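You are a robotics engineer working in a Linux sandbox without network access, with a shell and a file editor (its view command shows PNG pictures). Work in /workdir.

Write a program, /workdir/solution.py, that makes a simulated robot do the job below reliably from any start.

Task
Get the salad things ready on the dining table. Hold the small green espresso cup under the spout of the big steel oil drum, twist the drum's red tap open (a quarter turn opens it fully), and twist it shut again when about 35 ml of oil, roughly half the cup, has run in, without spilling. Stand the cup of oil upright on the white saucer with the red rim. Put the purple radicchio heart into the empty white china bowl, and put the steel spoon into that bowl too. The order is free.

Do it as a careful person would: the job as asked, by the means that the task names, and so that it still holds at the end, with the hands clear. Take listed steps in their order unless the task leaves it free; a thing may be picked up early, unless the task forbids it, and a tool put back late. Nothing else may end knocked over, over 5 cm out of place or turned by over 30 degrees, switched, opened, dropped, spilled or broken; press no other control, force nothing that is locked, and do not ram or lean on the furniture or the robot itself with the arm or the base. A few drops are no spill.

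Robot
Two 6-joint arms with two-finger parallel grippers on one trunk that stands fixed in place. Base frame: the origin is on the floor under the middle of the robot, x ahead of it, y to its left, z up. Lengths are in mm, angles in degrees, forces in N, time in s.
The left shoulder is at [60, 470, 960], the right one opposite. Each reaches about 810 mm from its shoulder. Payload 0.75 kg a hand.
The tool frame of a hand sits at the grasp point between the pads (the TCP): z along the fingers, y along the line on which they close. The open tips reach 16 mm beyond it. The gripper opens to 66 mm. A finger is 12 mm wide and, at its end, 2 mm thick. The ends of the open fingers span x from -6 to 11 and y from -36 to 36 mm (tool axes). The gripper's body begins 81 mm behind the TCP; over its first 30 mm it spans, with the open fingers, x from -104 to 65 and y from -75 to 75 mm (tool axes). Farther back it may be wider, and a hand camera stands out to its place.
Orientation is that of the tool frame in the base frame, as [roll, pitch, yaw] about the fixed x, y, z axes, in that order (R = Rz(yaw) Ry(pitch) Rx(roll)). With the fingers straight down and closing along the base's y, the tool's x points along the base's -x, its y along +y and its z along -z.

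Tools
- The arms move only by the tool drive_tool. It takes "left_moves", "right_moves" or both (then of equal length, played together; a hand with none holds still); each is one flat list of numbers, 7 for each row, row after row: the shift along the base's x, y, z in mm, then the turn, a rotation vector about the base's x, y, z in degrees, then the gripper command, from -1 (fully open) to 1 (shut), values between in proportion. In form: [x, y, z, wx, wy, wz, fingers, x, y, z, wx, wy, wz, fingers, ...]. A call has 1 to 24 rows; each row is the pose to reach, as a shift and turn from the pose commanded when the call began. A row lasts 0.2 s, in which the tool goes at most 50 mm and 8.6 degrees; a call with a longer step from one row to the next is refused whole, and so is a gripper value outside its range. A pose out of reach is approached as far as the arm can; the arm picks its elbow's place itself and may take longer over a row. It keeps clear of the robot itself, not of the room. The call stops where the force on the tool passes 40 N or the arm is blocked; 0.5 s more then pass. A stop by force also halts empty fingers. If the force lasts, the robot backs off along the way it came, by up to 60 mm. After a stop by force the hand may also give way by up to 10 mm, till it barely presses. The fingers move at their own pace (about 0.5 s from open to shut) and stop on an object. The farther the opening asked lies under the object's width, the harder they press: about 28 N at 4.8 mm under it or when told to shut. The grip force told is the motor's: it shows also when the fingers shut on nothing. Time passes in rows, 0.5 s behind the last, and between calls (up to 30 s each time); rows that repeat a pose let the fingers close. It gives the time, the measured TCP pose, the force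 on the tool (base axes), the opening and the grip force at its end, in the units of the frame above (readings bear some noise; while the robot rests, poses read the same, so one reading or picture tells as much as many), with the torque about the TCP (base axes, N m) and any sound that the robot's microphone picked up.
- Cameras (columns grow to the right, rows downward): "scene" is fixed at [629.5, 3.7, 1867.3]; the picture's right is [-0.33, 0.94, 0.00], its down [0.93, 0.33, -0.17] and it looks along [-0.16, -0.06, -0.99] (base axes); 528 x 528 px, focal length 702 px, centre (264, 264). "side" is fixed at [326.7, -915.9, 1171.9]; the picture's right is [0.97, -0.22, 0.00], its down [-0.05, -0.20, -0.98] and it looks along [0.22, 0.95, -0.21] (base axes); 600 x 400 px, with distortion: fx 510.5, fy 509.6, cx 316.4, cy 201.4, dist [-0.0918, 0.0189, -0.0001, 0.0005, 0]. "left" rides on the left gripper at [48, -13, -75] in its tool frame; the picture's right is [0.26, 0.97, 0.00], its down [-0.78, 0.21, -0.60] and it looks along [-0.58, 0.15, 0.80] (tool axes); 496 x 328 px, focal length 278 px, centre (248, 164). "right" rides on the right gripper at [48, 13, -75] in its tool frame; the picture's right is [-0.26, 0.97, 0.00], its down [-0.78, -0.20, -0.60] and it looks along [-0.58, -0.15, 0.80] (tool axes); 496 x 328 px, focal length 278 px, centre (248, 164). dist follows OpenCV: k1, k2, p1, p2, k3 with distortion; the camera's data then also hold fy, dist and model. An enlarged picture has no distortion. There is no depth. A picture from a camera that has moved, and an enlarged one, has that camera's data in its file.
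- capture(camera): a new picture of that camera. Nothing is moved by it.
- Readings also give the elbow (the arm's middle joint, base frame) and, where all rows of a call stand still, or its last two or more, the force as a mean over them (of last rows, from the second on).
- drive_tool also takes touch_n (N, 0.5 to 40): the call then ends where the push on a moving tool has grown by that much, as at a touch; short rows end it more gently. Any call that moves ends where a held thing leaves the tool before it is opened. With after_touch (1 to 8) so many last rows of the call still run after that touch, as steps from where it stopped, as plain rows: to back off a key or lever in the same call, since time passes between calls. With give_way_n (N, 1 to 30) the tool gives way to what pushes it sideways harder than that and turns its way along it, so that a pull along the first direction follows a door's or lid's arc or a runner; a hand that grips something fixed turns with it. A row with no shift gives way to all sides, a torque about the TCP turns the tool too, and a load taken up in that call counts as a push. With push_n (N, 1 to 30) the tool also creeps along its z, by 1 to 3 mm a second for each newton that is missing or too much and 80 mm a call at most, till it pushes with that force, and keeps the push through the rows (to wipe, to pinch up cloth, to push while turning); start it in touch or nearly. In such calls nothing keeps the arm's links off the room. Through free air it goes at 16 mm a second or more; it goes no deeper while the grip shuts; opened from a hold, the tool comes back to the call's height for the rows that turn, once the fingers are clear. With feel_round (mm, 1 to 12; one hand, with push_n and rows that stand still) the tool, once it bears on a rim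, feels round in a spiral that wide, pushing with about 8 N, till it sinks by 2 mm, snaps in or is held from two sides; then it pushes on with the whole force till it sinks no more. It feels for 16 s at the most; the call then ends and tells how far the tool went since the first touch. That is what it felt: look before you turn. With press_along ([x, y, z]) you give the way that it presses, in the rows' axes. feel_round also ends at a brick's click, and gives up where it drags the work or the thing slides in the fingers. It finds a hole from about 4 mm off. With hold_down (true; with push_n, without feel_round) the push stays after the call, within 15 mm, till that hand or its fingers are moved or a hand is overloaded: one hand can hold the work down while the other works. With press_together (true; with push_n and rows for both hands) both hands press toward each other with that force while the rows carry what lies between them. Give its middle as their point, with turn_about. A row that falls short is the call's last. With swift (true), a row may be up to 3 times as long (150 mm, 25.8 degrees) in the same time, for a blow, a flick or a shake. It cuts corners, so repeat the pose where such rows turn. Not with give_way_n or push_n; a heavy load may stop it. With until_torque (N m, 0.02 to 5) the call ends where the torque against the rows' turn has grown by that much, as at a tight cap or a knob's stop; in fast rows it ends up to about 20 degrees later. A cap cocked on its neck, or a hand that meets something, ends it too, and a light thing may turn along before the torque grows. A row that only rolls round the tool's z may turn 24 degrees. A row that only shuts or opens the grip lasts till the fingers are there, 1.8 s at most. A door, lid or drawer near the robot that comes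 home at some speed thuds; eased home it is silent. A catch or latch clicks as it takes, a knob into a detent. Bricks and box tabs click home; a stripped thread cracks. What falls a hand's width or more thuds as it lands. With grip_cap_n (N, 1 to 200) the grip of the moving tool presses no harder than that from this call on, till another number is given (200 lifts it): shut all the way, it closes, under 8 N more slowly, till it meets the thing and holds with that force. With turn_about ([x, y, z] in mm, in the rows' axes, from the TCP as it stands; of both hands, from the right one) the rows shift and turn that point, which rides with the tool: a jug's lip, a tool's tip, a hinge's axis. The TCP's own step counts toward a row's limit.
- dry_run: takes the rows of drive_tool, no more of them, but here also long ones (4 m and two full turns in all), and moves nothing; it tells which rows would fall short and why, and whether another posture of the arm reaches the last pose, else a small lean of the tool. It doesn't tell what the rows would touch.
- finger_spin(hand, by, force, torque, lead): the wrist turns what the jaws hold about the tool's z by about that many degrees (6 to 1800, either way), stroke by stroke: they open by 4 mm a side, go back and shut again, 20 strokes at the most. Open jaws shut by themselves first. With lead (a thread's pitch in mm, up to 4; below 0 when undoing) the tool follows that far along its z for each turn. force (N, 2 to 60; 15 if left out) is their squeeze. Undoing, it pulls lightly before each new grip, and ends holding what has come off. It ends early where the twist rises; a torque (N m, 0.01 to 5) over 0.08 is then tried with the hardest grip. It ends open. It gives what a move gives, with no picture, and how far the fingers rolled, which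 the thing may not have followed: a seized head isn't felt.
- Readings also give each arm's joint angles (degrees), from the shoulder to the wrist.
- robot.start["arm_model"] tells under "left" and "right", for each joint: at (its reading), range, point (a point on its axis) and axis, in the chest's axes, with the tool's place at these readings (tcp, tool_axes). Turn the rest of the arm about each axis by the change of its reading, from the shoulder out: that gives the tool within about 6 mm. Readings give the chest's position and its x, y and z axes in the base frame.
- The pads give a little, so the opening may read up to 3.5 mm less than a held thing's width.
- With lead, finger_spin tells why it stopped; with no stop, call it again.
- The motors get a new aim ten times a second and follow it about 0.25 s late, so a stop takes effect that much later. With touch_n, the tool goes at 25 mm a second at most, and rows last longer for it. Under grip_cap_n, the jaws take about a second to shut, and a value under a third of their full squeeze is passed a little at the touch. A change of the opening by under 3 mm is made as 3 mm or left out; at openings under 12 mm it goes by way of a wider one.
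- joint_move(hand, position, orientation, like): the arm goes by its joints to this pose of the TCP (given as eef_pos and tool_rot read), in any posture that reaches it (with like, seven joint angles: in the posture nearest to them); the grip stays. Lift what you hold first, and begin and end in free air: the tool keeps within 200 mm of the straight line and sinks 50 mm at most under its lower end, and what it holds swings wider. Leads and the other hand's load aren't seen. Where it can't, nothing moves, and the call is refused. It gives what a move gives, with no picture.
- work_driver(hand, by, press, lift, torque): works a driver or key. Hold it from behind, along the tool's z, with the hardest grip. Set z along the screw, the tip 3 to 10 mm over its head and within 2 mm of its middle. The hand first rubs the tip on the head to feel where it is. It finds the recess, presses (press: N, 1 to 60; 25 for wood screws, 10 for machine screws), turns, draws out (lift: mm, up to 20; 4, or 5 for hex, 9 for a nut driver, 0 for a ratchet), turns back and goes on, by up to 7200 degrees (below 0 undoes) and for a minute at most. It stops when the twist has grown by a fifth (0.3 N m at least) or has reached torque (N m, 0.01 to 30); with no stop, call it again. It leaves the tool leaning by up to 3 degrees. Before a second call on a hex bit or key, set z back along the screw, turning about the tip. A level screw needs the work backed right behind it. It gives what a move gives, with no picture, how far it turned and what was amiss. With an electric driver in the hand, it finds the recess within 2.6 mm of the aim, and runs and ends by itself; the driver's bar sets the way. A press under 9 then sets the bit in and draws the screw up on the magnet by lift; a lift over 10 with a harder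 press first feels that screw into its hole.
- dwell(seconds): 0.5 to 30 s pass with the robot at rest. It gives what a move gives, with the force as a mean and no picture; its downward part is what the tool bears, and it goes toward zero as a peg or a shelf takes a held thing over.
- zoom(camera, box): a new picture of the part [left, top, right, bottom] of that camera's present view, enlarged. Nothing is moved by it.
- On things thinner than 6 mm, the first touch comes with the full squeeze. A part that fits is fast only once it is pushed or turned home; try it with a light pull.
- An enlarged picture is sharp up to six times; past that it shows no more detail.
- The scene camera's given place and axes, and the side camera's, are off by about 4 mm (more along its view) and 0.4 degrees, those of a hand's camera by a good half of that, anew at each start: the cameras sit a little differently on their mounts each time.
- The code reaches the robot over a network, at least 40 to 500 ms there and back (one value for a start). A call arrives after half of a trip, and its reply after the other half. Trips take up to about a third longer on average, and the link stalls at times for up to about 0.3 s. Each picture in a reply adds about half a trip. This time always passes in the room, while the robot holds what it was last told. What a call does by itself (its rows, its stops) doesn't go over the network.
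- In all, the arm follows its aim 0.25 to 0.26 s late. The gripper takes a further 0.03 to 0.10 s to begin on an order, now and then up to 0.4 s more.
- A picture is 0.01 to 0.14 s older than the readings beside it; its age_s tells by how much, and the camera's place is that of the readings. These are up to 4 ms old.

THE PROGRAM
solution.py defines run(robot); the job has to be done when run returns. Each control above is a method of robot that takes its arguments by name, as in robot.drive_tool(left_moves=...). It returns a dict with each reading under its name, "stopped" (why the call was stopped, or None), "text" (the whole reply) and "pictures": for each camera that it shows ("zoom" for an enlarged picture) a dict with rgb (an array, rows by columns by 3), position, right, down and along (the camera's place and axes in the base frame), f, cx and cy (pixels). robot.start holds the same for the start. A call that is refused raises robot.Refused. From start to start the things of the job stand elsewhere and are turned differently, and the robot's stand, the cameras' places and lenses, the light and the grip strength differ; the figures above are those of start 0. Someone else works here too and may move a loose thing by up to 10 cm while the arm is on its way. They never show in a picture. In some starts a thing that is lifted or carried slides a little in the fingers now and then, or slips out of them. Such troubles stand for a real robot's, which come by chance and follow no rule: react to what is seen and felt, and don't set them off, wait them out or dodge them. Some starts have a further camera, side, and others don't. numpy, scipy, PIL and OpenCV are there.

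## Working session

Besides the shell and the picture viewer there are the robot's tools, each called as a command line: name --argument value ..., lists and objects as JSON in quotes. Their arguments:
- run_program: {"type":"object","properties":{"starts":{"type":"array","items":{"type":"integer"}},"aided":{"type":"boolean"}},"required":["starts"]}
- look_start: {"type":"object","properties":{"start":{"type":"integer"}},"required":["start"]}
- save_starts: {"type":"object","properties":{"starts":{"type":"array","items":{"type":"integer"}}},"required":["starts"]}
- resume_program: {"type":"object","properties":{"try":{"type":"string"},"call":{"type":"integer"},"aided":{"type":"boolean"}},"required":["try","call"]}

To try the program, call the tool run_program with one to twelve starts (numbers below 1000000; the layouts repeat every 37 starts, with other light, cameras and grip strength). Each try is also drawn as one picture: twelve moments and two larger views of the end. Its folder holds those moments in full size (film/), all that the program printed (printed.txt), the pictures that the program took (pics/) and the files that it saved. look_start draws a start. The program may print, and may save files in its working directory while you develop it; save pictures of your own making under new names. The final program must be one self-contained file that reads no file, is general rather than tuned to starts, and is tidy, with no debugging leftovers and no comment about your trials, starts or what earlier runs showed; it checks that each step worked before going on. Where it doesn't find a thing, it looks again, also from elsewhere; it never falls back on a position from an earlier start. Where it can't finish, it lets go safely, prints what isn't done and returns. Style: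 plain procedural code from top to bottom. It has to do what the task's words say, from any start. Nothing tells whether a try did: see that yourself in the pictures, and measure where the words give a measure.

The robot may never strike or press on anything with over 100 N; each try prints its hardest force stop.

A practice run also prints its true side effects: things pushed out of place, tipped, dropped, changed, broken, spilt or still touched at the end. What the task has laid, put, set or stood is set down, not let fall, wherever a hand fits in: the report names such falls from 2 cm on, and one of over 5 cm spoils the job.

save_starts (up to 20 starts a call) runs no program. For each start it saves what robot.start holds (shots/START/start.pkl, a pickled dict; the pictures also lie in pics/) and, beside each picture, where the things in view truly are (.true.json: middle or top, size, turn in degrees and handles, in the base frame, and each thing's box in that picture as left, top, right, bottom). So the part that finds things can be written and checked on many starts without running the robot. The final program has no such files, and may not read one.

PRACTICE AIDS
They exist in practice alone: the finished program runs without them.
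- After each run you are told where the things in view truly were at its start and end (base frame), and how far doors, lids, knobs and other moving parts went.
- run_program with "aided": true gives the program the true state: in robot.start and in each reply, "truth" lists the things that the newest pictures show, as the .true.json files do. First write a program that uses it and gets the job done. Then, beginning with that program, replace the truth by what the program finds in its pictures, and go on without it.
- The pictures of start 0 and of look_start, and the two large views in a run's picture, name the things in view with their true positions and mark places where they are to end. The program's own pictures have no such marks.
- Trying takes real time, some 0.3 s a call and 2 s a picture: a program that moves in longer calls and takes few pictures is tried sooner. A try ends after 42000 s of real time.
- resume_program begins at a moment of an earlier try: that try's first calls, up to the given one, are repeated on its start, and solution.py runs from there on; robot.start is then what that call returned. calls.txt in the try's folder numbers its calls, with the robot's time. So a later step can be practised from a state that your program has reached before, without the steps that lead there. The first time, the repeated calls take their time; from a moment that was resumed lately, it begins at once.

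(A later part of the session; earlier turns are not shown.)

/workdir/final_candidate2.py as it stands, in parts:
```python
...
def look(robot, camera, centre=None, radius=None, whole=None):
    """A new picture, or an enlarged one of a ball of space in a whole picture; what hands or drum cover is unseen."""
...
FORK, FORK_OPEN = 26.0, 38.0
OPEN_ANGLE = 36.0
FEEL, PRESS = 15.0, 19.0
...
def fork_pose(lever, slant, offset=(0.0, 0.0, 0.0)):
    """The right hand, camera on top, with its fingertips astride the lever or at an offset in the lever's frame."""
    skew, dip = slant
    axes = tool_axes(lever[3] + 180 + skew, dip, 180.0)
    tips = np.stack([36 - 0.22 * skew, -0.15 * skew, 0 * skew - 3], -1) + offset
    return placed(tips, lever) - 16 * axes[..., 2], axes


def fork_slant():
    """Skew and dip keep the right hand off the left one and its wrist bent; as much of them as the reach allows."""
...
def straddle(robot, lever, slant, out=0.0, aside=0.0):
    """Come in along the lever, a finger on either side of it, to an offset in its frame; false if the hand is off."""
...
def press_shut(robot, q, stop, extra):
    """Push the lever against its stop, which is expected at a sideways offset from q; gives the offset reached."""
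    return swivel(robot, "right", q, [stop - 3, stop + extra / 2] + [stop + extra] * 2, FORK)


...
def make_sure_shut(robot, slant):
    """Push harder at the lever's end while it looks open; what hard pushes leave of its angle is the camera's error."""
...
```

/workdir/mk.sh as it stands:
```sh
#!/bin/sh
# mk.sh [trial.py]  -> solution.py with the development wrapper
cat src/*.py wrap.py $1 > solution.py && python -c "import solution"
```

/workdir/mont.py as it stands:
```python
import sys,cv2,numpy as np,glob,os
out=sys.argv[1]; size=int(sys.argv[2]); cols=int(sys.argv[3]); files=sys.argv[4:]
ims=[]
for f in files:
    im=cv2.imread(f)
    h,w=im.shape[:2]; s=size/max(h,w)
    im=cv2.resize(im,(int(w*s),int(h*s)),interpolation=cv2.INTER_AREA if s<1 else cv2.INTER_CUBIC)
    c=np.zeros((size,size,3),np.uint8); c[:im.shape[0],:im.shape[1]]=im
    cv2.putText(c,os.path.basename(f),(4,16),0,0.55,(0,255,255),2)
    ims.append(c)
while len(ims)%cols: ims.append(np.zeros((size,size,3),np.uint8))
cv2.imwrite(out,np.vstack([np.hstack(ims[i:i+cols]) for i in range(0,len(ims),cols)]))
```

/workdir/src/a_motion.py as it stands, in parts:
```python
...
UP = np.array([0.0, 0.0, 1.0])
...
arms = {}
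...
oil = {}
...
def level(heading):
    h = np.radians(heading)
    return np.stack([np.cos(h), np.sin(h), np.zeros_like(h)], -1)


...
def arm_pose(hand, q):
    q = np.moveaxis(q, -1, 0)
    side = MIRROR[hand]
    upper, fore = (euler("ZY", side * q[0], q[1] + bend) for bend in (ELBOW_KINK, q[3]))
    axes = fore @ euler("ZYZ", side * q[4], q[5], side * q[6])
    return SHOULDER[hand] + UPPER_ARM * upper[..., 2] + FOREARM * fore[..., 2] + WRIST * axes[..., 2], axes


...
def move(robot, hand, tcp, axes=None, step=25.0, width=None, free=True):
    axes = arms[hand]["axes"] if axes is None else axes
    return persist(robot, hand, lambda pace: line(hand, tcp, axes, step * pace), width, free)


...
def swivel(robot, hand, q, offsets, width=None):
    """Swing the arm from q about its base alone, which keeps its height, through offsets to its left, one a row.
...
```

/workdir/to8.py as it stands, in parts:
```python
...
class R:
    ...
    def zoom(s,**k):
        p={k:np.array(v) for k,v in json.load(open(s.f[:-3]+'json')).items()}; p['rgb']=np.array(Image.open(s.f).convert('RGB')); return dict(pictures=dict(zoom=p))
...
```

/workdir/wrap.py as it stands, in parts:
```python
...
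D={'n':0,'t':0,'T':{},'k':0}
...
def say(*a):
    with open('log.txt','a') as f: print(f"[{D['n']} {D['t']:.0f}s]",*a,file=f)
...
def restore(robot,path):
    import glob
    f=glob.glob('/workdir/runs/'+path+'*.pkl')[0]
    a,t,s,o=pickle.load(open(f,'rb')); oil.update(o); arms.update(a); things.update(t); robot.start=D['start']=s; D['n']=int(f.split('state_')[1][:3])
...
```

```bash
cd /workdir && awk '/in bowl radicchio/{f=1} f' runs/055_start36/log.txt | cut -c1-210 | head -120
```

```text
[68 146s] in bowl radicchio True [ 686.4 -212.6  824.2  159.   -13.1   -4.6] {'name': 'radicchio heart', 'centre': [681.0, -207.0, 826.0], 'size': [60.0, 75.0, 52.0], 'yaw': 78.0, 'tilt': 19, 'foot_top_z': [788
[69 146s] top saucer [395.1 -14.8 803.1  -0.6] q0.97 true [ 390.   -8.  803. -100.    0.] err [ 5.1 -6.8  0.1]
[70 146s] top lever [612.3  64.  904.  224.8] q1.00 true [ 609.   70.  904. -135.    0.] err [ 3.3 -6.  -0. ]
[71 146s] top cup [551.2   7.2 816.    0.3] q0.93 true [549.7  13.2 816.  142.    0. ] err [ 1.6 -6.   0. ]
[72 156s]   l 23 at [492.9  62.6 891. ] [-43.  30.  -0.] err [ 0.2  0.2 -1.1] rot 0.2 gap 66.0 q [ 43.  29. 103.   0. -12.  -0.] F [-10.   8.   5.] sag [1.6 0.4] 
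[73 158s]   l 5 at [509.4  48.3 853.7] [-43.  30.   0.] err [0.3 1.4 0.6] rot 0.2 gap 66.0 q [ 43.  37.  97.  -2. -14.   1.] F [-11.   8.   6.] sag [1.5 0.5] 
[74 158s] near cup [558.8  16.4 810.6 138.    0.5   6.8] q1.02 true [549.7  13.2 816.  142.    0. ] err [ 9.1  3.2 -5.4]
[75 158s] top cup [551.4   7.1 816.    0.2] q0.92 true [549.7  13.2 816.  142.    0. ] err [ 1.7 -6.2  0. ]
[75 158s] stayed cup True
[76 162s]   l 7 at [541.   34.8 837.9] [-46.  35.  -5.] err [-0.7 -0.5 -0.5] rot 0.5 gap 66.0 q [ 41.  43.  85. -51.  -6.  53.] F [-9. 11.  8.] sag [1.5 0.7] 
[77 162s] near cup [560.8  16.6 811.8 138.    1.    8.1] q1.00 true [549.7  13.2 816.  142.    0. ] err [11.2  3.4 -4.2]
[78 167s]   l 12 at [560.9  17.6 825.4] [-47.  36.  -6.] err [-0.5 -0.1 -0.5] rot 0.3 gap 66.0 q [  41.   49.   75. -111.   -6.  113.] F [-9.  7. 10.] sag [1.5 0.7] 
[79 170s] grip cup False 50.4 bias [0. 0. 0.]
[81 175s]   l 7 at [539.5  36.3 891. ] [-47.  35.  -6.] err [-0.2 -2.1  2.2] rot 0.2 gap 66.0 q [  40.   37.   84. -127.   -7.  130.] F [ 12.  -9. -11.] sag [1.5 0.7] 
[83 185s]   l 37 at [ 370.5  415.2 1064.6] [-10.  54.   0.] err [ 0.3 -0.1  4.7] rot 0.9 gap 66.0 q [ 10. -30. 125.  -0.  50.   0.] F [ 1. -1.  4.] sag [1.2 0.5] 
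[85 186s] top lever [612.   63.6 904.  224.4] q1.00 true [ 609.   70.  904. -135.    0.] err [ 3.  -6.4 -0. ]
[86 186s] top cup [549.6   5.5 816.   -0.4] q0.93 true [548.4  11.9 816.  140.    0. ] err [ 1.2 -6.4  0. ]
[87 194s]   l 23 at [491.3  60.3 892. ] [-43.  30.  -0.] err [ 0.1 -0.6 -0.1] rot 0.4 gap 66.0 q [ 44.  29. 102.   1. -11.  -1.] F [-9. 10.  4.] sag [1.5 0.3] 
[88 196s]   l 5 at [506.6  45.5 851.9] [-44.  30.  -0.] err [-0.9  0.1 -1.2] rot 0.4 gap 66.0 q [ 44.  37.  97.  -0. -14.   0.] F [-10.   9.   6.] sag [1.5 0.3] 
[89 196s] near cup [556.   15.5 810.6 135.   -0.8   6.3] q1.02 true [548.4  11.9 816.  140.    0. ] err [ 7.6  3.6 -5.4]
[90 196s] top cup [549.7   5.3 816.1  -0.4] q0.93 true [548.4  11.9 816.  140.    0. ] err [ 1.3 -6.6  0.1]
[90 196s] stayed cup True
[91 200s]   l 6 at [539.   35.9 836.5] [-46.  34.  -6.] err [ 0.2  0.9 -1.3] rot 0.3 gap 66.0 q [ 41.  43.  86. -41.  -7.  43.] F [-7. 12.  8.] sag [1.5 0.3] 
[92 200s] near cup [559.   15.2 811.8 135.    0.9   8.2] q1.00 true [548.4  11.9 816.  140.    0. ] err [10.5  3.2 -4.2]
[93 205s]   l 17 at [558.7  17.8 825.4] [-46.  37.  -5.] err [-0.8  1.5 -0.5] rot 0.5 gap 66.0 q [ 41.  49.  75.  51.   5. -48.] F [-11.   4.  10.] sag [1.5 0.3] 
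[94 209s] grip cup True 50.9 bias [11.1 10.1 -5. ]
[95 212s]   l 8 at [558.6  19.  848.5] [-46.  37.  -6.] err [-0.6  2.  -6.5] rot 0.6 gap 50.8 q [ 41.  46.  75.  33.   8. -31.] F [ 1. -2. -9.] sag [1.8 0.4] 
[96 215s]   l 14 at [568.3 111.7 857. ] [-35.  36.  -5.] err [ 1.9 -0.7  2.1] rot 0.5 gap 50.8 q [35. 37. 92.  4. -3.  2.] F [ 16. -10.  -8.] sag [1.8 0.2] 
[97 218s]   l 7 at [569.5 113.5 851.1] [-35.  36.  -5.] err [1.2 1.8 2.1] rot 0.2 gap 50.8 q [35. 38. 92.  4. -4.  2.] F [ 4. -2.  5.] sag [1.8 0.2] 
[98 220s]   l 7 at [567.6 112.7 843.4] [-35.  37.  -5.] err [-0.7  1.   0.4] rot 0.4 gap 50.8 q [35. 38. 92.  5. -4.  1.] F [-12.   9.   5.] sag [1.8 0.2] 
[99 223s]   l 6 at [568.2 112.2 837.8] [-35.  37.  -5.] err [-0.1  0.5  0.8] rot 0.3 gap 50.8 q [35. 39. 92.  2. -5.  4.] F [-12.   9.   5.] sag [1.8 0.2] 
[100 225s]   l 6 at [568.  112.2 830.4] [-35.  37.  -5.] err [-0.3  0.5 -0.6] rot 0.3 gap 50.8 q [35. 40. 92.  2. -6.  4.] F [-0. -1.  5.] sag [1.8 0.2] 
[101 227s]   l 5 at [567.9 112.5 824.1] [-35.  37.  -5.] err [-0.4  0.8 -0.9] rot 0.3 gap 50.8 q [35. 41. 92.  2. -6.  4.] F [-6.  3.  6.] sag [1.8 0.2] 
[102 229s]   l 5 at [568.7 112.1 824.1] [-35.  36.  -5.] err [0.4 0.4 5.1] rot 0.2 gap 50.8 q [35. 41. 92.  2. -7.  4.] F [-11.   9.   8.] sag [1.8 0.2] 
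[103 232s]   l 8 at [570.6 110.5 824. ] [-35.  35.  -5.] err [ 2.3 -1.2 11. ] rot 1.2 gap 50.8 q [35. 42. 92.  2. -8.  4.] F [-7.  5.  8.] sag [1.8 0.2] 
[104 233s]   l 2 at [570.6 110.3 824. ] [-35.  35.  -5.] err [-0.1 -0.4  0.1] rot 0.1 gap 50.7 q [35. 42. 92.  1. -8.  4.] F [-7.  3.  2.] sag [1.8 0.2] 
[104 233s] touch True
[106 235s] top cup [563.7  98.  816.   -2.5] q0.88 true [562.7 104.8 816.  152.    1. ] err [ 1.  -6.8  0. ]
[107 240s] grip cup False 50.5 bias [11.1 10.1 -5. ]
[109 244s]   l 7 at [545.8 128.3 889.9] [-36.  34.  -6.] err [ 2.  -0.5  4.6] rot 0.6 gap 65.5 q [ 35.  29. 100.  -6.  -5.  12.] F [ 13. -11.  -8.] sag [1.8 0.2] 
[110 250s]   l 22 at [ 367.1  414.9 1068.3] [-10.  53.  -0.] err [-3.1 -0.4  8.4] rot 1.9 gap 65.5 q [ 10. -32. 125.   0.  50.  -0.] F [11. -2.  2.] sag [0.9 0.4] 
[112 251s] top lever [612.2  64.3 904.  225.2] q1.00 true [ 609.   70.  904. -135.    0.] err [ 3.2 -5.7 -0. ]
[113 251s] top cup [562.3  99.6 816.   -0.7] q0.93 true [562.5 105.5 816.  150.    1. ] err [-0.2 -5.9  0. ]
[114 259s]   l 23 at [489.2 134.  893. ] [-24.  30.  -0.] err [0.1 1.1 0.9] rot 0.1 gap 65.5 q [ 44.  23. 113.  49. -23. -37.] F [-7.  8.  6.] sag [1.4 0.5] 
[115 261s]   l 5 at [509.  122.3 851.8] [-25.  30.  -0.] err [-0.6 -1.3 -1.3] rot 0.2 gap 65.5 q [ 43.  32. 108.  42. -24. -29.] F [-10.   7.   6.] sag [1.4 0.5] 
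[116 261s] near cup [566.9 110.6 811.5 150.   -5.1  -0.7] q1.05 true [562.5 105.5 816.  150.    1. ] err [ 4.3  5.1 -4.5]
[117 261s] top cup [563.   98.9 816.   -0.4] q0.92 true [562.5 105.5 816.  150.    1. ] err [ 0.4 -6.6  0. ]
[117 261s] stayed cup True
[118 265s]   l 5 at [539.9 121.7 835.3] [-27.  27.  -5.] err [-1.4 -2.6 -0.2] rot 0.3 gap 65.5 q [ 40.  38. 104.  28. -26. -14.] F [-11.   7.   7.] sag [1.5 0.4] 
[119 265s] near cup [571.8 110.  811.2 150.   -3.1   9. ] q1.00 true [562.5 105.5 816.  150.    1. ] err [ 9.3  4.5 -4.8]
[120 268s]   l 9 at [571.7 113.7 825.4] [-28.  36.  -8.] err [-0.5  2.1  0.2] rot 0.6 gap 65.5 q [ 37.  41.  91.  50.  -9. -36.] F [-12.   7.   7.] sag [1.5 0.4] 
[121 272s] grip cup True 51.0 bias [11.4 13.  -5.4]
[122 274s]   l 8 at [572.1 115.7 849.1] [-28.  37.  -8.] err [ 0.2  2.3 -5.5] rot 0.7 gap 50.5 q [ 37.  38.  91.  70.  -7. -57.] F [  6.  -5. -11.] sag [1.7 0.5] 
[123 280s]   l 20 at [568.1 115.3 856.1] [-34.  36.  -8.] err [ 1.3 -0.5  1.6] rot 0.4 gap 50.5 q [35. 37. 93. 10. -3. -1.] F [ 12.  -9. -10.] sag [1.8 0.2] 
[124 282s]   l 7 at [566.9 116.6 847.9] [-34.  36.  -8.] err [-1.2  1.3 -0.2] rot 0.2 gap 50.5 q [35. 37. 93.  5. -4.  4.] F [-0. -1.  5.] sag [1.8 0.2] 
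[125 284s]   l 6 at [567.4 116.9 842.5] [-34.  37.  -8.] err [-0.7  1.6  0.4] rot 0.3 gap 50.5 q [35. 38. 93.  6. -5.  3.] F [-12.   8.   4.] sag [1.8 0.2] 
[126 287s]   l 6 at [568.  116.8 837.2] [-34.  36.  -8.] err [-0.1  1.5  1.1] rot 0.2 gap 50.5 q [35. 39. 93.  6. -5.  2.] F [-10.   7.   5.] sag [1.8 0.2] 
[127 289s]   l 6 at [567.9 116.7 830.3] [-34.  37.  -8.] err [-0.2  1.4  0.2] rot 0.4 gap 50.5 q [35. 40. 93.  6. -6.  3.] F [-11.   9.   5.] sag [1.8 0.2] 
[128 291s]   l 6 at [568.3 116.4 825.1] [-34.  37.  -8.] err [0.2 1.1 1. ] rot 0.4 gap 50.5 q [35. 40. 93.  5. -7.  3.] F [-8.  4.  6.] sag [1.8 0.2] 
[129 293s]   l 6 at [569.2 115.4 824.1] [-34.  36.  -8.] err [1.1 0.1 6. ] rot 0.4 gap 50.5 q [35. 41. 93.  5. -8.  4.] F [-5.  3.  7.] sag [1.8 0.2] 
[130 295s]   l 2 at [569.3 115.1 824.2] [-34.  36.  -8.] err [-0.2 -0.8 -0.3] rot 0.2 gap 50.5 q [35. 41. 93.  4. -8.  4.] F [ 2. -2.  2.] sag [1.8 0.2] 
[130 295s] touch True
[132 297s] top cup [562.4 103.  816.   -0.2] q0.90 true [561.4 110.3 816.  149.    1. ] err [ 1.  -7.3 -0. ]
[133 301s] grip cup True 51.4 bias [ 8.8 11.1 -5.8]
[134 303s]   l 4 at [569.6 116.  833.3] [-34.  36.  -8.] err [ 0.   0.7 -0.9] rot 0.2 gap 51.4 q [35. 40. 93.  3. -7.  5.] F [ 13.  -9. -11.] sag [1.9 0.4] 
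[135 306s]   l 11 at [587.2  49.9 832.6] [-39.  35.  -8.] err [1.  1.8 0.4] rot 0.5 gap 51.4 q [38. 48. 76.  2.  2.  6.] F [-17.  12.   4.] sag [1.8 0.4] 
[136 309s]   l 7 at [587.1  48.5 825.8] [-39.  35.  -8.] err [-0.1 -1.4  1.2] rot 0.1 gap 51.4 q [39. 49. 76.  1.  1.  7.] F [-8.  6.  6.] sag [1.8 0.4] 
[137 312s]   l 6 at [587.9  48.2 824.1] [-39.  35.  -8.] err [ 0.7 -1.7  5.5] rot 0.4 gap 51.3 q [39. 49. 76.  2.  0.  6.] F [-8.  5.  8.] sag [1.8 0.4] 
[138 314s]   l 8 at [588.8  48.1 823.8] [-39.  35.  -8.] err [ 1.6 -1.8 11.2] rot 0.9 gap 51.1 q [39. 49. 76.  1. -0.  7.] F [-3.  3.  9.] sag [1.8 0.4] 
[139 316s]   l 2 at [588.8  48.1 823.7] [-39.  35.  -8.] err [ 0.2  0.  -0.4] rot 0.0 gap 51.1 q [39. 50. 76.  0. -1.  8.] F [ 6. -5.  4.] sag [1.8 0.4] 
[139 316s] touch True
[140 318s]   l 4 at [586.4  50.4 825.1] [-39.  36.  -8.] err [-0.8  0.5 -2.1] rot 0.3 gap 51.1 q [38. 49. 76.  2.  1.  7.] F [ 13. -10. -11.] sag [1.8 0.4] 
[141 319s]   l 2 at [588.6  49.1 829.3] [-38.  36.  -8.] err [ 0.5 -0.7  1.4] rot 0.2 gap 51.1 q [38. 49. 75.  1.  2.  7.] F [-2.  2. -9.] sag [1.8 0.2] 
[142 321s]   l 2 at [588.8  49.1 829.9] [-39.  36.  -8.] err [ 1.3 -1.1  3. ] rot 0.4 gap 51.1 q [38. 49. 75.  1.  2.  7.] F [ 8. -7. -9.] sag [1.8 0.2] 
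[143 322s]   l 2 at [587.4  50.6 827.7] [-38.  36.  -8.] err [0.2 0.1 0.5] rot 0.1 gap 51.1 q [38. 49. 76.  1.  2.  7.] F [10. -8. -9.] sag [1.8 0.2] 
[144 325s]   swivel l [ 1.4  5.  10.4 16.7 23.3 29.6 35.  38.6 40.  40. ] -> 37.9 at [610.6  80.3 828.5] gap 51.1 dq [-3.3, 0.0, 0.0, -0.1, 4.6, 0.0, -4.5] F [ 1. -2. -2.] tap -0.0 [609.0, 70.0, 902.0]
[145 325s] top cup [604.5  70.8 819.    0.9] q1.00 true [603.2  77.  821.  147.    2. ] err [ 1.3 -6.2 -2. ]
[145 325s] cup is off False [ -0.9  -9.  -83. ]
[145 325s] slant [18. 30.]
[148 337s]   r 32 at [ 400.3 -321.3 1163. ] [ 37.  19. 174.] err [-4.8 -0.1 10.8] rot 1.7 gap 66.0 q [ 10. -32. 125.  56.  31. 112.] F [ 8. -0. -1.] sag [0.9 0.3] 
[149 343s]   r 23 at [582.4 -26.5 960.3] [  63.   31. -180.] err [ 0.7 -1.  -8.7] rot 0.8 gap 66.0 q [ 33.  41.  65.  57.  31. 111.] F [-10.  -7.   3.] sag [1.3 0.4] 
[150 343s] top cup [604.9  72.  819.    0.3] q1.00 true [603.3  78.2 821.  148.    2. ] err [ 1.6 -6.2 -2. ]
[150 343s] cup is off False [ -1.8  -9.8 -83. ]
[151 346s]   r 6 at [584.9  -2.4 950.6] [  63.   30. -180.] err [-0.2 -1.7 -3.4] rot 0.6 gap 54.0 q [ 35.  46.  59.  54.  31. 115.] F [-16. -10.   4.] sag [1.3 0.5] 
[152 346s] near lever [616.9  61.  914.5 222.7   1.3  -0.7] q0.93 true [ 609.   70.  904. -135.    0.] err [ 7.9 -9.  10.5]
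[153 349s]   r 6 at [586.3  28.9 949. ] [  63.   30. -180.] err [ 1.1  0.1 -3.7] rot 0.3 gap 54.0 q [ 38.  51.  49.  47.  31. 124.] F [-22. -17.   0.] sag [1.7 0.2] 
[154 349s] near lever [615.   61.1 911.8 222.6   1.2  -0.1] q0.95 true [ 609.   70.  904. -135.    0.] err [ 6.  -8.9  7.8]
[155 352s]   r 3 at [583.3  28.1 943. ] [  64.   31. -180.] err [ 0.1 -0.9 -7.4] rot 0.7 gap 54.0 q [ 38.  51.  51.  48.  31. 123.] F [27. 18. -4.] sag [2.  0.2] 
[157 357s]   r 7 at [584.4  27.8 940.2] [ 63.  30. 179.] err [ 1.3 -0.5  4.5] rot 0.6 gap 6.8 q [ 38.  51.  52.  48.  30. 122.] F [-1. -1.  6.] sag [2.  0.2] 
[158 360s]   r 8 at [583.3  27.8 934.5] [ 63.  30. 180.] err [ 0.2 -0.5  4.8] rot 0.7 gap 6.8 q [ 38.  51.  52.  50.  29. 120.] F [2. 3. 4.] sag [2.  0.2] 
[159 363s]   r 8 at [584.1  28.4 928.5] [ 63.  30. 179.] err [1.  0.1 4.8] rot 0.6 gap 6.8 q [ 38.  52.  52.  50.  29. 119.] F [-20. -13.   4.] sag [2.  0.2] 
[160 365s]   r 8 at [585.4  29.1 927.8] [ 63.  29. 179.] err [ 2.3  0.8 10.1] rot 1.4 gap 6.9 q [ 38.  52.  53.  53.  28. 117.] F [13.  8.  7.] sag [2.  0.2] 
[161 367s]   r 2 at [585.3  29.1 927.9] [ 63.  29. 180.] err [-0.1  0.6  0.8] rot 0.3 gap 6.8 q [ 38.  52.  53.  53.  28. 117.] F [4. 3. 4.] sag [2.  0.2] 
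[161 367s] touch True
[162 369s]   r 5 at [585.2  28.3 938.7] [ 63.  30. 179.] err [-0.1 -0.8 -3.2] rot 0.5 gap 6.8 q [ 38.  51.  52.  50.  29. 120.] F [ 1.  3. -8.] sag [2.  0.2] 
[163 372s]   r 7 at [561.2   0.4 942. ] [ 63.  30. 180.] err [-0.8  0.2  0.7] rot 0.3 gap 38.8 q [ 37.  42.  67.  61.  26. 107.] F [19. 13. -7.] sag [1.9 0.3] 
[163 372s] felt [613.8  63.2 908.3 225.2   0.    0. ] scene [612.2  64.3 904.  225.2   0.    0. ] true [ 609.   70.  904. -135.    0.    0.]
[164 372s] top cup [605.2  72.6 819.    0.7] q0.97 true [604.3  78.2 822.  148.    2. ] err [ 0.8 -5.5 -3. ]
[164 372s] cup is off False [ -2.5  -9.1 -82. ]
[165 375s]   r 7 at [562.5   0.5 918.5] [ 63.  30. 180.] err [0.5 0.3 5.2] rot 0.6 gap 38.8 q [ 37.  44.  69.  68.  24. 100.] F [3. 1. 5.] sag [1.7 0.3] 
[166 377s]   r 2 at [560.5  -1.  912.3] [ 63.  30. 180.] err [ 0.2 -0.3 -0.8] rot 0.2 gap 38.8 q [37. 44. 70. 69. 24. 99.] F [3. 1. 4.] sag [1.7 0.4] 
[167 379s]   r 8 at [582.7  29.2 914.3] [ 63.  30. 180.] err [-0.4 -0.8  1. ] rot 0.4 gap 38.8 q [ 38.  52.  53.  53.  28. 116.] F [-20. -15.   4.] sag [1.5 0.4] 
[167 379s] straddle True
[168 381s]   swivel r [ 1.  11.5 19.  19. ] -> -0.9 at [583.8  28.5 914.3] gap 26.5 dq [0.0, 0.0, 0.0, -0.1, -0.2, -0.1, 0.2] F [-0. -8.  0.] tap -0.0 [607.0, 71.0, 902.0]
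[169 385s]   swivel r [ -4.9 -27.7 -45.5 -45.5 -45.5 -45.5 -45.5 -45.5 -45.5 -45.5 -45.5 -23.2   1.1  18.1  18.1] -> -0.1 at [583.1  29.  912.6] gap 26.4 dq [0.1, 0.0, 0.0, 0.1, -0.6, -0.3, 0.5] F [10. -1. -1.]
[169 385s] twist 8 True
[170 387s]   swivel r [-4. -4. -4.] -> -2.8 at [584.9  26.8 912.7] gap 37.6 dq [-0.2, 0.0, 0.0, 0.1, -0.2, 0.0, 0.0] F [-9. -5. -1.] tap 0.0 [609.0, 70.0, 902.0]
[171 390s]   r 8 at [562.3  -0.1 908.7] [  63.   30. -180.] err [ 0.3 -0.3 -4.6] rot 0.4 gap 37.6 q [ 37.  45.  68.  68.  25. 100.] F [19. 15. -7.] sag [1.9 0.2] 
[172 393s]   r 10 at [590.3 -50.6 951.9] [ 71.  25. 180.] err [ 1.1 -0.4 -3.2] rot 0.5 gap 65.3 q [28. 44. 66. 73. 40. 90.] F [ 4.  4. -8.] sag [2.1 0.2] 
[173 393s] top lever [612.6  63.7 904.  225.5] q1.00 true [ 609.   70.  904. -135.    0.] err [ 3.6 -6.3 -0. ]
[173 393s] lever angle 0.3
[175 393s] OIL 14.8 [620.3  64.2 845.6  -0.    1.   -2.5] elev 45 {'name': 'espresso cup', 'centre': [595.0, 84.0, 822.0], 'size': [77.0, 55.0, 52.0], 'yaw': 148.0, 'tilt': 2, 'foot_top_z': [795.0, 849.0]}
[176 393s] top cup [605.   72.6 819.   -0.3] q1.04 true [604.3  78.2 822.  148.    2. ] err [ 0.7 -5.6 -3. ]
[176 393s] cup is off False [ -2.5  -9.1 -82. ]
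[177 400s]   r 13 at [563.3  -2.9 917.5] [ 63.  30. 179.] err [ 0.9 -2.5  4.2] rot 0.5 gap 38.3 q [36. 44. 69. 68. 25. 99.] F [4. 1. 4.] sag [1.7 0.4] 
[178 402s]   r 2 at [562.4  -3.9 914.1] [ 63.  30. 180.] err [1.1 0.1 0.6] rot 0.2 gap 38.3 q [36. 44. 69. 68. 25. 99.] F [1. 1. 2.] sag [1.8 0.2] 
[179 404s]   r 8 at [583.2  28.7 913.3] [ 63.  30. 180.] err [-0.3 -0.7  0. ] rot 0.3 gap 38.3 q [ 38.  53.  53.  54.  28. 115.] F [-17. -12.   3.] sag [1.7 0.3] 
[179 404s] straddle True
[180 406s]   swivel r [ 1.  11.5 19.  19. ] -> -1.4 at [584.3  28.6 913.6] gap 27.1 dq [0.0, 0.0, 0.0, -0.1, -0.3, -0.4, 0.0] F [ 0. -8.  1.] tap -0.0 [608.0, 71.0, 903.0]
[181 410s]   swivel r [ -5.4 -27.9 -45.6 -45.6 -45.6 -45.6 -45.6 -45.6 -45.6 -45.6 -45.6 -23.5   0.6  17.6  17.6] -> -1.2 at [583.8  28.4 913. ] gap 27.0 dq [0.0, 0.0, 0.0, 0.0, -0.4, -0.3, 0.2] F [ 8. -2. -1.]
```

```bash
cd /workdir && awk '/slant/{f=1} f' runs/055_start27/log.txt | grep -E "slant|felt|swivel|OIL|angle" | cut -c1-230 | head -60
```

```text
[107 171s] slant [17. 19.]
[126 208s] felt [602.2 148.7 895.7 223.9   0.    0. ] scene [596.  140.  904.  223.9   0.    0. ] true [ 608.  142.  904. -135.    0.    0.]
[131 214s]   swivel r [ 1.  11.5 19.  19. ] -> 4.7 at [565.7 119.3 897.4] gap 26.7 dq [0.5, 0.0, 0.0, 0.4, 0.8, -0.7, -0.7] F [12.  4. -6.] tap -0.0 [608.0, 143.0, 902.0]
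[132 218s]   swivel r [  0.7 -21.8 -39.4 -39.4 -39.4 -39.4 -39.4 -39.4 -39.4 -39.4 -39.4 -17.4   6.7  23.7  23.7] -> 4.8 at [565.4 119.1 895.4] gap 26.7 dq [0.5, -0.1, 0.0, 0.7, 0.9, -0.9, -0.7] F [16.  5. -9.] tap -0.0 [607.0, 14
[133 219s]   swivel r [-4. -4. -4.] -> -2.5 at [567.3 117.  893.6] gap 37.7 dq [-0.1, 0.0, 0.0, 0.3, -0.3, -0.2, -0.2] F [ 4.  2. -4.] tap 0.0 [608.0, 142.0, 902.0]
[136 224s] lever angle 1.1
[138 224s] OIL 10.6 [597.  143.4 818.7  -0.   -1.3  -3.3] elev 46 {'name': 'espresso cup', 'centre': [600.0, 155.0, 820.0], 'size': [77.0, 55.0, 52.0], 'yaw': 114.0, 'tilt': 0, 'foot_top_z': [794.0, 847.0]}
[146 235s]   swivel r [ 1.  11.5 19.  19. ] -> 5.6 at [565.4 118.4 898.1] gap 26.3 dq [0.5, 0.1, 0.0, -0.3, -1.6, -0.3, 1.6] F [-6. -8.  3.] tap -0.0 [607.0, 143.0, 902.0]
[147 240s]   swivel r [  1.6 -21.2 -39.  -39.  -39.  -39.  -39.  -39.  -39.  -39.  -39.  -39.  -39.  -39.  -39.  -16.7   7.6  24.6  24.6] -> 6.2 at [564.1 117.8 893.6] gap 26.3 dq [0.5, 0.0, 0.0, 0.9, 2.5, -0.5, -2.6] F [11.  1. -
[148 241s]   swivel r [-4. -4. -4.] -> -1.6 at [565.2 116.8 893. ] gap 38.4 dq [-0.1, -0.1, 0.0, 0.2, 1.1, 0.0, -1.3] F [ 5.  3. -6.] tap -0.0 [609.0, 141.0, 902.0]
[151 245s] lever angle 1.5
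[153 245s] OIL 26.7 [597.2 143.8 817.8   0.   -1.4  -4.2] elev 46 {'name': 'espresso cup', 'centre': [600.0, 156.0, 820.0], 'size': [77.0, 55.0, 52.0], 'yaw': 114.0, 'tilt': 0, 'foot_top_z': [794.0, 847.0]}
[159 255s]   swivel r [ 1.  11.5 19.  19. ] -> 5.1 at [566.  116.5 896.7] gap 25.9 dq [0.4, -0.1, 0.0, 0.3, 1.0, -0.4, -1.1] F [-0. -5. -0.] tap -0.0 [608.0, 142.0, 902.0]
[160 258s]   swivel r [  1.1 -22.1 -40.2 -40.2 -40.2 -40.2 -40.2 -40.2 -40.2 -17.5   7.1  24.1  24.1] -> 6.4 at [564.9 117.2 895.4] gap 26.3 dq [0.6, -0.1, 0.0, 0.6, 1.3, -0.6, -1.2] F [ 6. -2. -2.] tap -0.0 [608.0, 142.0, 902.0]
[161 259s]   swivel r [-4. -4. -4.] -> 0.0 at [564.5 117.5 895.7] gap 38.2 dq [0.0, 0.0, 0.0, 0.0, -0.3, 0.1, 0.0] F [-6. -4.  2.] tap 0.0 [609.0, 141.0, 902.0]
[164 264s] lever angle 1.6
[166 264s] OIL 35.6 [597.6 143.3 818.   -0.   -1.7  -4. ] elev 46 {'name': 'espresso cup', 'centre': [599.0, 156.0, 820.0], 'size': [77.0, 55.0, 52.0], 'yaw': 114.0, 'tilt': 1, 'foot_top_z': [793.0, 846.0]}
[177 287s]   swivel l [ -1.4  -5.  -10.4 -16.7 -23.3 -29.6 -35.  -38.6 -40.  -40. ] -> -37.5 at [570.  117.6 833.3] gap 52.5 dq [3.5, 0.0, 0.0, -0.1, 0.0, -0.1, 0.1] F [-0. -0. -1.] tap -0.0 [609.0, 141.0, 902.0]
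[196 316s] lever angle 0.2
```

```bash
cd /workdir && grep -h "grip cup" runs/0[3-5]*/log.txt | awk '{print $5,$6}' | python3 -c "
import sys,numpy as np
r=[l.split() for l in sys.stdin]
a=np.array([float(x[1]) for x in r]); print(len(a)); print(np.histogram(a,[-5,10,40,46,48,49,50,50.5,51,51.5,52,52.5,53,53.5,54,55,57,70]))"; grep "grip cup False" runs/0[1-5]*/log.txt | cut -c1-100; cat > peek.py <<'E'
import numpy as np, cv2
def run(robot):
    s=robot.start
    print(' | '.join(l for l in s.get('text').split('\n') if l.startswith(('left','clock','stop'))))
    p=robot.capture(camera='scene')
    print([ (t['name'],t.get('centre'),t.get('tilt')) for t in p.get('truth') or [] if 'cup' in t['name']])
    p=p['pictures']['scene']
    d=np.array([560,60,850.])-np.array(p['position'])
    z=d@np.array(p['along']); u=p['cx']+p['f']*(d@np.array(p['right']))/z; v=p['cy']+p['f']*(d@np.array(p['down']))/z
    robot.zoom(camera='scene',box=[int(u-65),int(v-65),int(u+65),int(v+65)])
    robot.capture(camera='left')
E
cp peek.py solution.py
```

```text
360
(array([ 0,  1,  0,  1,  0,  2,  2,  2, 12, 58, 92, 58, 41, 33, 57,  1,  0]), array([-5. , 10. , 40. , 46. , 48. , 49. , 50. , 50.5, 51. , 51.5, 52. ,
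       52.5, 53. , 53.5, 54. , 55. , 57. , 70. ]))
runs/033_start38/log.txt:[86 179s] grip cup False 21.3 bias [-2.2  4.3  3.7]
runs/050_start157/log.txt:[89 157s] grip cup False 50.4 bias [13.1 36.9 -7.2]
runs/051_start172/log.txt:[96 159s] grip cup False 47.2 bias [  4.1 -10.9  -2.2]
runs/055_start36/log.txt:[79 170s] grip cup False 50.4 bias [0. 0. 0.]
runs/055_start36/log.txt:[107 240s] grip cup False 50.5 bias [11.1 10.1 -5. ]
```

resume_program --try "runs/052_start36" --call 124 --aided true

```text
start 36: the program ran to its end; ended at 286 s after 3 calls; force stops 0; side effects: my cup is still touched; picture: runs/056_start36/film.png
truly, at the start (base frame, mm): espresso cup middle [541.0, 20.0, 816.0], turned 142.0 degrees; saucer middle [390.0, -8.0, 797.0], turned -100.0 degrees; radicchio heart middle [658.0, -35.0, 816.0], turned 135.0 degrees; china bowl middle [700.0, -219.0, 829.0], turned 135.0 degrees; spoon middle [523.0, -119.0, 799.0], turned 49.0 degrees; oil tap middle [592.0, 54.0, 904.0], turned to 0.0 degrees (shut 0.0, open 90.0)
truly, at the end (base frame, mm): espresso cup middle [539.0, 13.0, 816.0], turned 135.0 degrees; saucer middle [390.0, -8.0, 797.0], turned -100.0 degrees; radicchio heart middle [697.0, -191.0, 822.0], turned 101.0 degrees; china bowl middle [700.0, -219.0, 829.0], turned 135.0 degrees; spoon middle [721.0, -256.0, 845.0], turned 145.0 degrees; oil tap middle [592.0, 54.0, 904.0], turned to -0.0 degrees (shut 0.0, open 90.0); board game box middle [743.0, 205.0, 816.0], turned 135.0 degrees; oil drum middle [718.0, 181.0, 1032.0], turned -45.0 degrees; peach middle [905.0, -31.0, 918.0], turned 40.0 degrees; peach middle [899.0, -109.0, 915.0], turned -85.0 degrees; peach middle [933.0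, -76.0, 968.0], turned -130.0 degrees; wooden riser middle [965.0, -74.0, 824.0], turned 135.0 degrees; peach middle [964.0, -76.0, 901.0], turned -94.0 degrees; terracotta bowl middle [965.0, -74.0, 902.0], turned 147.0 degrees; peach middle [973.0, 1.0, 917.0], turned 27.0 degrees
truly, parts that move: oil tap turns from 0 (shut) to 90 (open) degrees: 0 at the start, 0 to 0 on the way, -0 at the end
clock: 283.7 | left_eef_pos: [555.2, 13.2, 846.5] | left_tool_rot: [-171.3, 53.7, 143.1] | left_force: [12.3, -8.5, -14.6] | left_ft_torque: [-0.06, -0.27, 0.32] | left_finger_gap: 50.6 | left_grip_force: 15.9 | left_joint angles: [41.1, 46.5, 0.0, 75.7, -125.7, -6.6, 128.3] | left_elbow: [255.2, 300.0, 1123.1] | left joints allow a turn about the tool's z of: [310.0, -50.0]
[('espresso cup', [540.0, 12.0, 818.0], 43)]
```

resume_program --try "runs/052_start36" --call 125 --aided true

```text
start 36: the program ran to its end; ended at 293 s after 3 calls; force stops 0; side effects: my cup tipped; my cup is still touched; picture: runs/057_start36/film.png
truly, at the start (base frame, mm): espresso cup middle [541.0, 20.0, 816.0], turned 142.0 degrees; saucer middle [390.0, -8.0, 797.0], turned -100.0 degrees; radicchio heart middle [658.0, -35.0, 816.0], turned 135.0 degrees; china bowl middle [700.0, -219.0, 829.0], turned 135.0 degrees; spoon middle [523.0, -119.0, 799.0], turned 49.0 degrees; oil tap middle [592.0, 54.0, 904.0], turned to 0.0 degrees (shut 0.0, open 90.0)
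truly, at the end (base frame, mm): espresso cup middle [550.0, 84.0, 816.0], turned 156.0 degrees; saucer middle [390.0, -8.0, 797.0], turned -100.0 degrees; radicchio heart middle [697.0, -191.0, 822.0], turned 101.0 degrees; china bowl middle [700.0, -219.0, 829.0], turned 135.0 degrees; spoon middle [721.0, -256.0, 845.0], turned 145.0 degrees; oil tap middle [592.0, 54.0, 904.0], turned to -0.0 degrees (shut 0.0, open 90.0); board game box middle [743.0, 205.0, 816.0], turned 135.0 degrees; oil drum middle [718.0, 181.0, 1032.0], turned -45.0 degrees; peach middle [905.0, -31.0, 918.0], turned 40.0 degrees; peach middle [899.0, -109.0, 915.0], turned -85.0 degrees; peach middle [933.0, -76.0, 968.0], turned -130.0 degrees; oil drum lid middle [743.0, 206.0, 1214.0], turned -45.0 degrees; peach middle [973.0, 1.0, 917.0], turned 27.0 degrees; wooden riser middle [965.0, -74.0, 824.0], turned 135.0 degrees; peach middle [964.0, -76.0, 901.0], turned -94.0 degrees; terracotta bowl middle [965.0, -74.0, 902.0], turned 147.0 degrees
truly, parts that move: oil tap turns from 0 (shut) to 90 (open) degrees: 0 at the start, 0 to 0 on the way, -0 at the end
clock: 290.3 | left_eef_pos: [563.2, 90.6, 854.4] | left_tool_rot: [-171.7, 54.6, 151.5] | left_force: [10.1, -13.9, -8.8] | left_ft_torque: [0.33, 0.31, 0.2] | left_finger_gap: 48.8 | left_grip_force: 15.9 | left_joint angles: [36.4, 38.5, 0.0, 90.5, -25.2, -4.3, 29.7] | left_elbow: [248.2, 331.0, 1158.1] | left joints allow a turn about the tool's z of: [210.0, -150.0]
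[('espresso cup', [551.0, 84.0, 816.0], 39)]
```

```bash
cd /workdir && python3 mont.py m1.png 500 2 runs/056_start36/pics/*_zoom.png runs/057_start36/pics/*_zoom.png $(ls runs/056_start36/pics/*_left.png | tail -1) $(ls runs/057_start36/pics/*_left.png | tail -1)
```

```text
(no output)
```

View /workdir/m1.png

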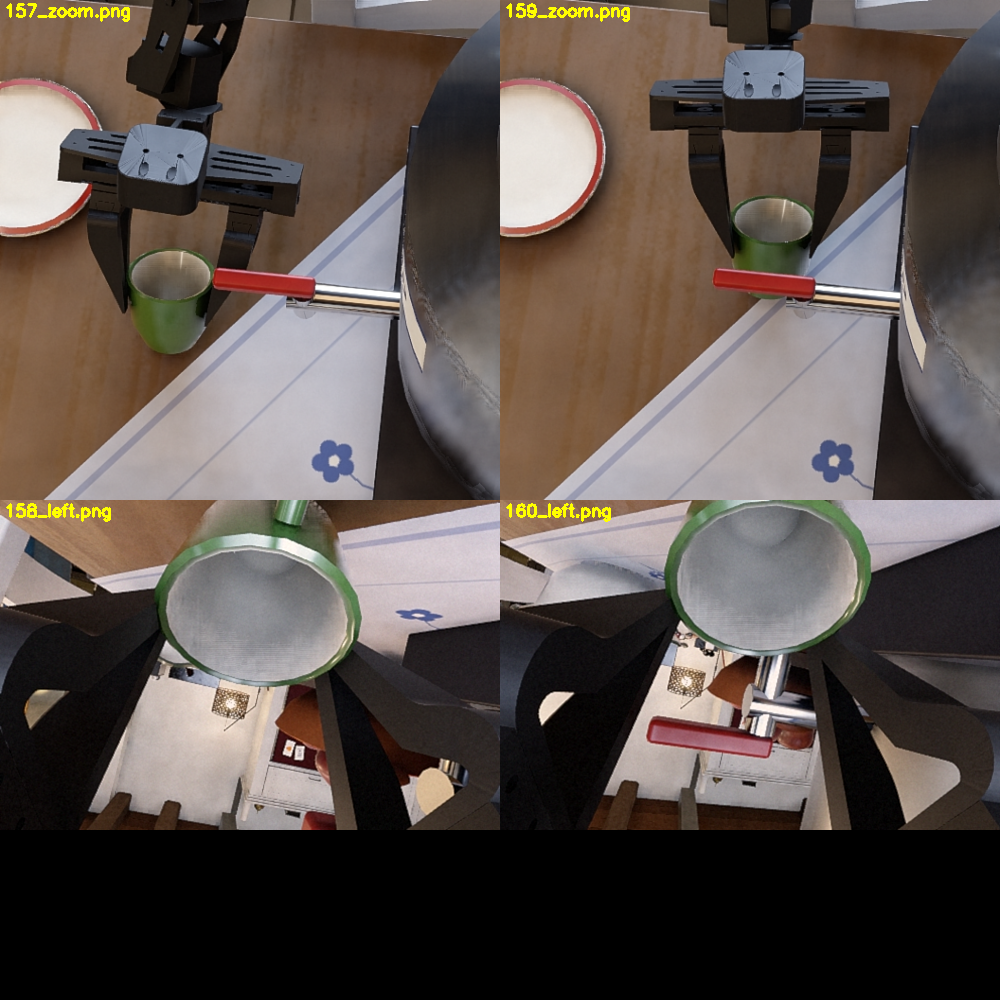

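resume_program --try "runs/052_start36" --call 123 --aided true

```text
start 36: the program ran to its end; ended at 284 s after 3 calls; force stops 0; side effects: my cup is still touched; picture: runs/058_start36/film.png
truly, at the start (base frame, mm): espresso cup middle [541.0, 20.0, 816.0], turned 142.0 degrees; saucer middle [390.0, -8.0, 797.0], turned -100.0 degrees; radicchio heart middle [658.0, -35.0, 816.0], turned 135.0 degrees; china bowl middle [700.0, -219.0, 829.0], turned 135.0 degrees; spoon middle [523.0, -119.0, 799.0], turned 49.0 degrees; oil tap middle [592.0, 54.0, 904.0], turned to 0.0 degrees (shut 0.0, open 90.0)
truly, at the end (base frame, mm): espresso cup middle [539.0, 16.0, 816.0], turned 136.0 degrees; saucer middle [390.0, -8.0, 797.0], turned -100.0 degrees; radicchio heart middle [697.0, -191.0, 822.0], turned 101.0 degrees; china bowl middle [700.0, -219.0, 829.0], turned 135.0 degrees; spoon middle [721.0, -256.0, 845.0], turned 145.0 degrees; oil tap middle [592.0, 54.0, 904.0], turned to -0.0 degrees (shut 0.0, open 90.0); board game box middle [743.0, 205.0, 816.0], turned 135.0 degrees; oil drum middle [718.0, 181.0, 1032.0], turned -45.0 degrees; peach middle [905.0, -31.0, 918.0], turned 40.0 degrees; peach middle [899.0, -109.0, 915.0], turned -85.0 degrees; peach middle [933.0, -76.0, 968.0], turned -130.0 degrees; wooden riser middle [965.0, -74.0, 824.0], turned 135.0 degrees; terracotta bowl middle [965.0, -74.0, 902.0], turned 147.0 degrees; peach middle [964.0, -76.0, 901.0], turned -94.0 degrees; peach middle [973.0, 1.0, 917.0], turned 27.0 degrees
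truly, parts that move: oil tap turns from 0 (shut) to 90 (open) degrees: 0 at the start, 0 to 0 on the way, -0 at the end
clock: 281.0 | left_eef_pos: [557.4, 14.3, 822.7] | left_tool_rot: [-171.4, 54.0, 143.3] | left_force: [-7.8, 5.2, 8.9] | left_mean force: [-7.16, 6.41, 9.65] | left_ft_torque: [-0.04, 0.1, -0.01] | left_finger_gap: 50.6 | left_grip_force: 15.7 | left_joint angles: [41.0, 49.4, 0.0, 75.4, -100.6, -5.2, 103.1] | left_elbow: [261.2, 294.9, 1109.9] | left joints allow a turn about the tool's z of: [280.0, -80.0]
[('espresso cup', [539.0, 16.0, 816.0], 0)]
```

```bash
cd /workdir && ls runs/055_start27/*.pkl runs/055_start36/*.pkl | grep state; cat > tr11.py <<'E'

import os
def trial(robot):
    restore(robot,STATE)
    slant=fork_slant()
    lever=np.array(LEVER_FELT)
    piv=None
    for dx in (0,4,-4):
        for dz in (-10,-7,-4,0,3,5,7,9):
            robot.capture(camera='scene'); t=D['T']['oil tap']
            if piv is None: piv=np.array(t['pivot'][:2])
            lv=lever.copy(); lv[:2]+=np.array(t['pivot'][:2])-piv
            lv[:3]+=dx*level(lv[3])+dz*UP
            ok=straddle(robot,lv,slant)
            q=arms['right']['joints']; z0=arms['right']['tcp'][2]
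            stop=press_shut(robot,q,4.0,FEEL); z1=arms['right']['tcp'][2]
            stroke=36*np.tan(np.radians(OPEN_ANGLE))+FORK-8
            swing=np.r_[-4,-0.6*stroke,[-stroke]*3,-0.5*stroke,2,PRESS,PRESS]
            got=swivel(robot,'right',q,stop+swing); z2=arms['right']['tcp'][2]
            robot.capture(camera='scene'); now=D['T']['oil tap']['now']
            nominal=fork_pose(lever,slant)[0][2]
            say('TRIAL',f'dx {dx} dz {dz} ok {ok} z {z0-nominal:.1f} {z1-nominal:.1f} {z2-nominal:.1f} stop {stop:.1f} short {stop-got:.1f} tap {now} pivot {t["pivot"]} left',arms['left']['tcp'])
            if now>4:
                look(robot,'scene',lever[:3],70.0)
                elbow=np.eye(7)[3]; q2=arms['right']['joints']
                rise=arm_pose('right',q2+elbow)[0][2]-arms['right']['tcp'][2]
                low=q+elbow*(-8/rise)
                got2=swivel(robot,'right',low,np.r_[got-8,got-8,stop+2,stop+PRESS,stop+PRESS])
                robot.capture(camera='scene'); now=D['T']['oil tap']['now']
                say('TRIAL   unjam',f'short {stop-got2:.1f} z {arms["right"]["tcp"][2]-nominal:.1f} tap {now}')
            swivel(robot,'right',arms['right']['joints'],[-4.0]*3,FORK_OPEN)
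            move(robot,'right',*fork_pose(lv,slant,(36,6,0)),step=10.0)
            if now>4:
                oil['lever']=lever.copy(); oil['lever'][:2]=lv[:2]-dx*level(lv[3])[:2]
                make_sure_shut(robot,slant)
E
(echo "STATE='055_start27/state_126_feel'; LEVER_FELT=[602.2,148.7,895.7,223.9,0,0]"; cat tr11.py) > trx.py; ./mk.sh trx.py
```

```text
runs/055_start27/state_014_survey.pkl
runs/055_start27/state_050_put_in_bowl.pkl
runs/055_start27/state_052_survey.pkl
runs/055_start27/state_076_put_in_bowl.pkl
runs/055_start27/state_077_survey.pkl
runs/055_start27/state_088_pick_cup.pkl
runs/055_start27/state_099_stand_beside_spout.pkl
runs/055_start27/state_107_hold_under_spout.pkl
runs/055_start27/state_126_feel_lever.pkl
runs/055_start27/state_138_measure_oil.pkl
runs/055_start27/state_153_measure_oil.pkl
runs/055_start27/state_166_measure_oil.pkl
runs/055_start27/state_177_fill_cup.pkl
runs/055_start27/state_177_work_tap.pkl
runs/055_start27/state_178_survey.pkl
runs/055_start36/state_014_survey.pkl
runs/055_start36/state_043_put_in_bowl.pkl
runs/055_start36/state_045_survey.pkl
runs/055_start36/state_068_put_in_bowl.pkl
runs/055_start36/state_069_survey.pkl
runs/055_start36/state_079_pick_cup.pkl
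runs/055_start36/state_094_pick_cup.pkl
runs/055_start36/state_107_stand_beside_spout.pkl
runs/055_start36/state_121_pick_cup.pkl
runs/055_start36/state_133_stand_beside_spout.pkl
runs/055_start36/state_145_hold_under_spout.pkl
runs/055_start36/state_163_feel_lever.pkl
runs/055_start36/state_175_measure_oil.pkl
runs/055_start36/state_190_measure_oil.pkl
runs/055_start36/state_207_measure_oil.pkl
runs/055_start36/state_218_fill_cup.pkl
runs/055_start36/state_218_work_tap.pkl
runs/055_start36/state_219_survey.pkl
```

resume_program --try "runs/055_start27" --call 126 --aided true

```text
start 27: the program ran to its end; ended at 570 s after 284 calls; force stops 0; side effects: spilled 48 ml or g; spilled 56 ml, which were soaked up; my cup is still touched; something was spilt; picture: runs/059_start27/film.png
truly, at the start (base frame, mm): espresso cup middle [460.0, 205.0, 816.0], turned 135.0 degrees; saucer middle [410.0, 83.0, 797.0], turned -155.0 degrees; radicchio heart middle [658.0, 35.0, 816.0], turned 135.0 degrees; china bowl middle [700.0, -148.0, 829.0], turned 135.0 degrees; spoon middle [507.0, 4.0, 799.0], turned -126.0 degrees; oil tap middle [592.0, 125.0, 904.0], turned to 0.0 degrees (shut 0.0, open 90.0); oil drum middle [718.0, 252.0, 1032.0], turned -45.0 degrees
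truly, at the end (base frame, mm): espresso cup middle [599.0, 156.0, 819.0], turned 113.0 degrees; saucer middle [410.0, 83.0, 797.0], turned -155.0 degrees; radicchio heart middle [671.0, -126.0, 834.0], turned 95.0 degrees; china bowl middle [700.0, -150.0, 829.0], turned 134.0 degrees; spoon middle [730.0, -176.0, 844.0], turned 144.0 degrees; oil tap middle [578.0, 149.0, 904.0], turned to 0.0 degrees (shut 0.0, open 90.0); board game box middle [742.0, 287.0, 816.0], turned 131.0 degrees; oil drum middle [714.0, 265.0, 1032.0], turned -50.0 degrees; peach middle [905.0, 39.0, 918.0], turned 40.0 degrees; peach middle [899.0, -38.0, 915.0], turned -85.0 degrees; peach middle [933.0, -6.0, 968.0], turned -130.0 degrees; wooden riser middle [965.0, -4.0, 824.0], turned 135.0 degrees; terracotta bowl middle [965.0, -4.0, 902.0], turned 147.0 degrees; peach middle [964.0, -6.0, 901.0], turned -94.0 degrees; oil drum lid middle [741.0, 288.0, 1214.0], turned -50.0 degrees; seat cushion middle [693.0, 297.0, 458.0]
truly, parts that move: oil tap turns from 0 (shut) to 90 (open) degrees: 0 at the start, 0 to 31.4 on the way, 0 at the end
```

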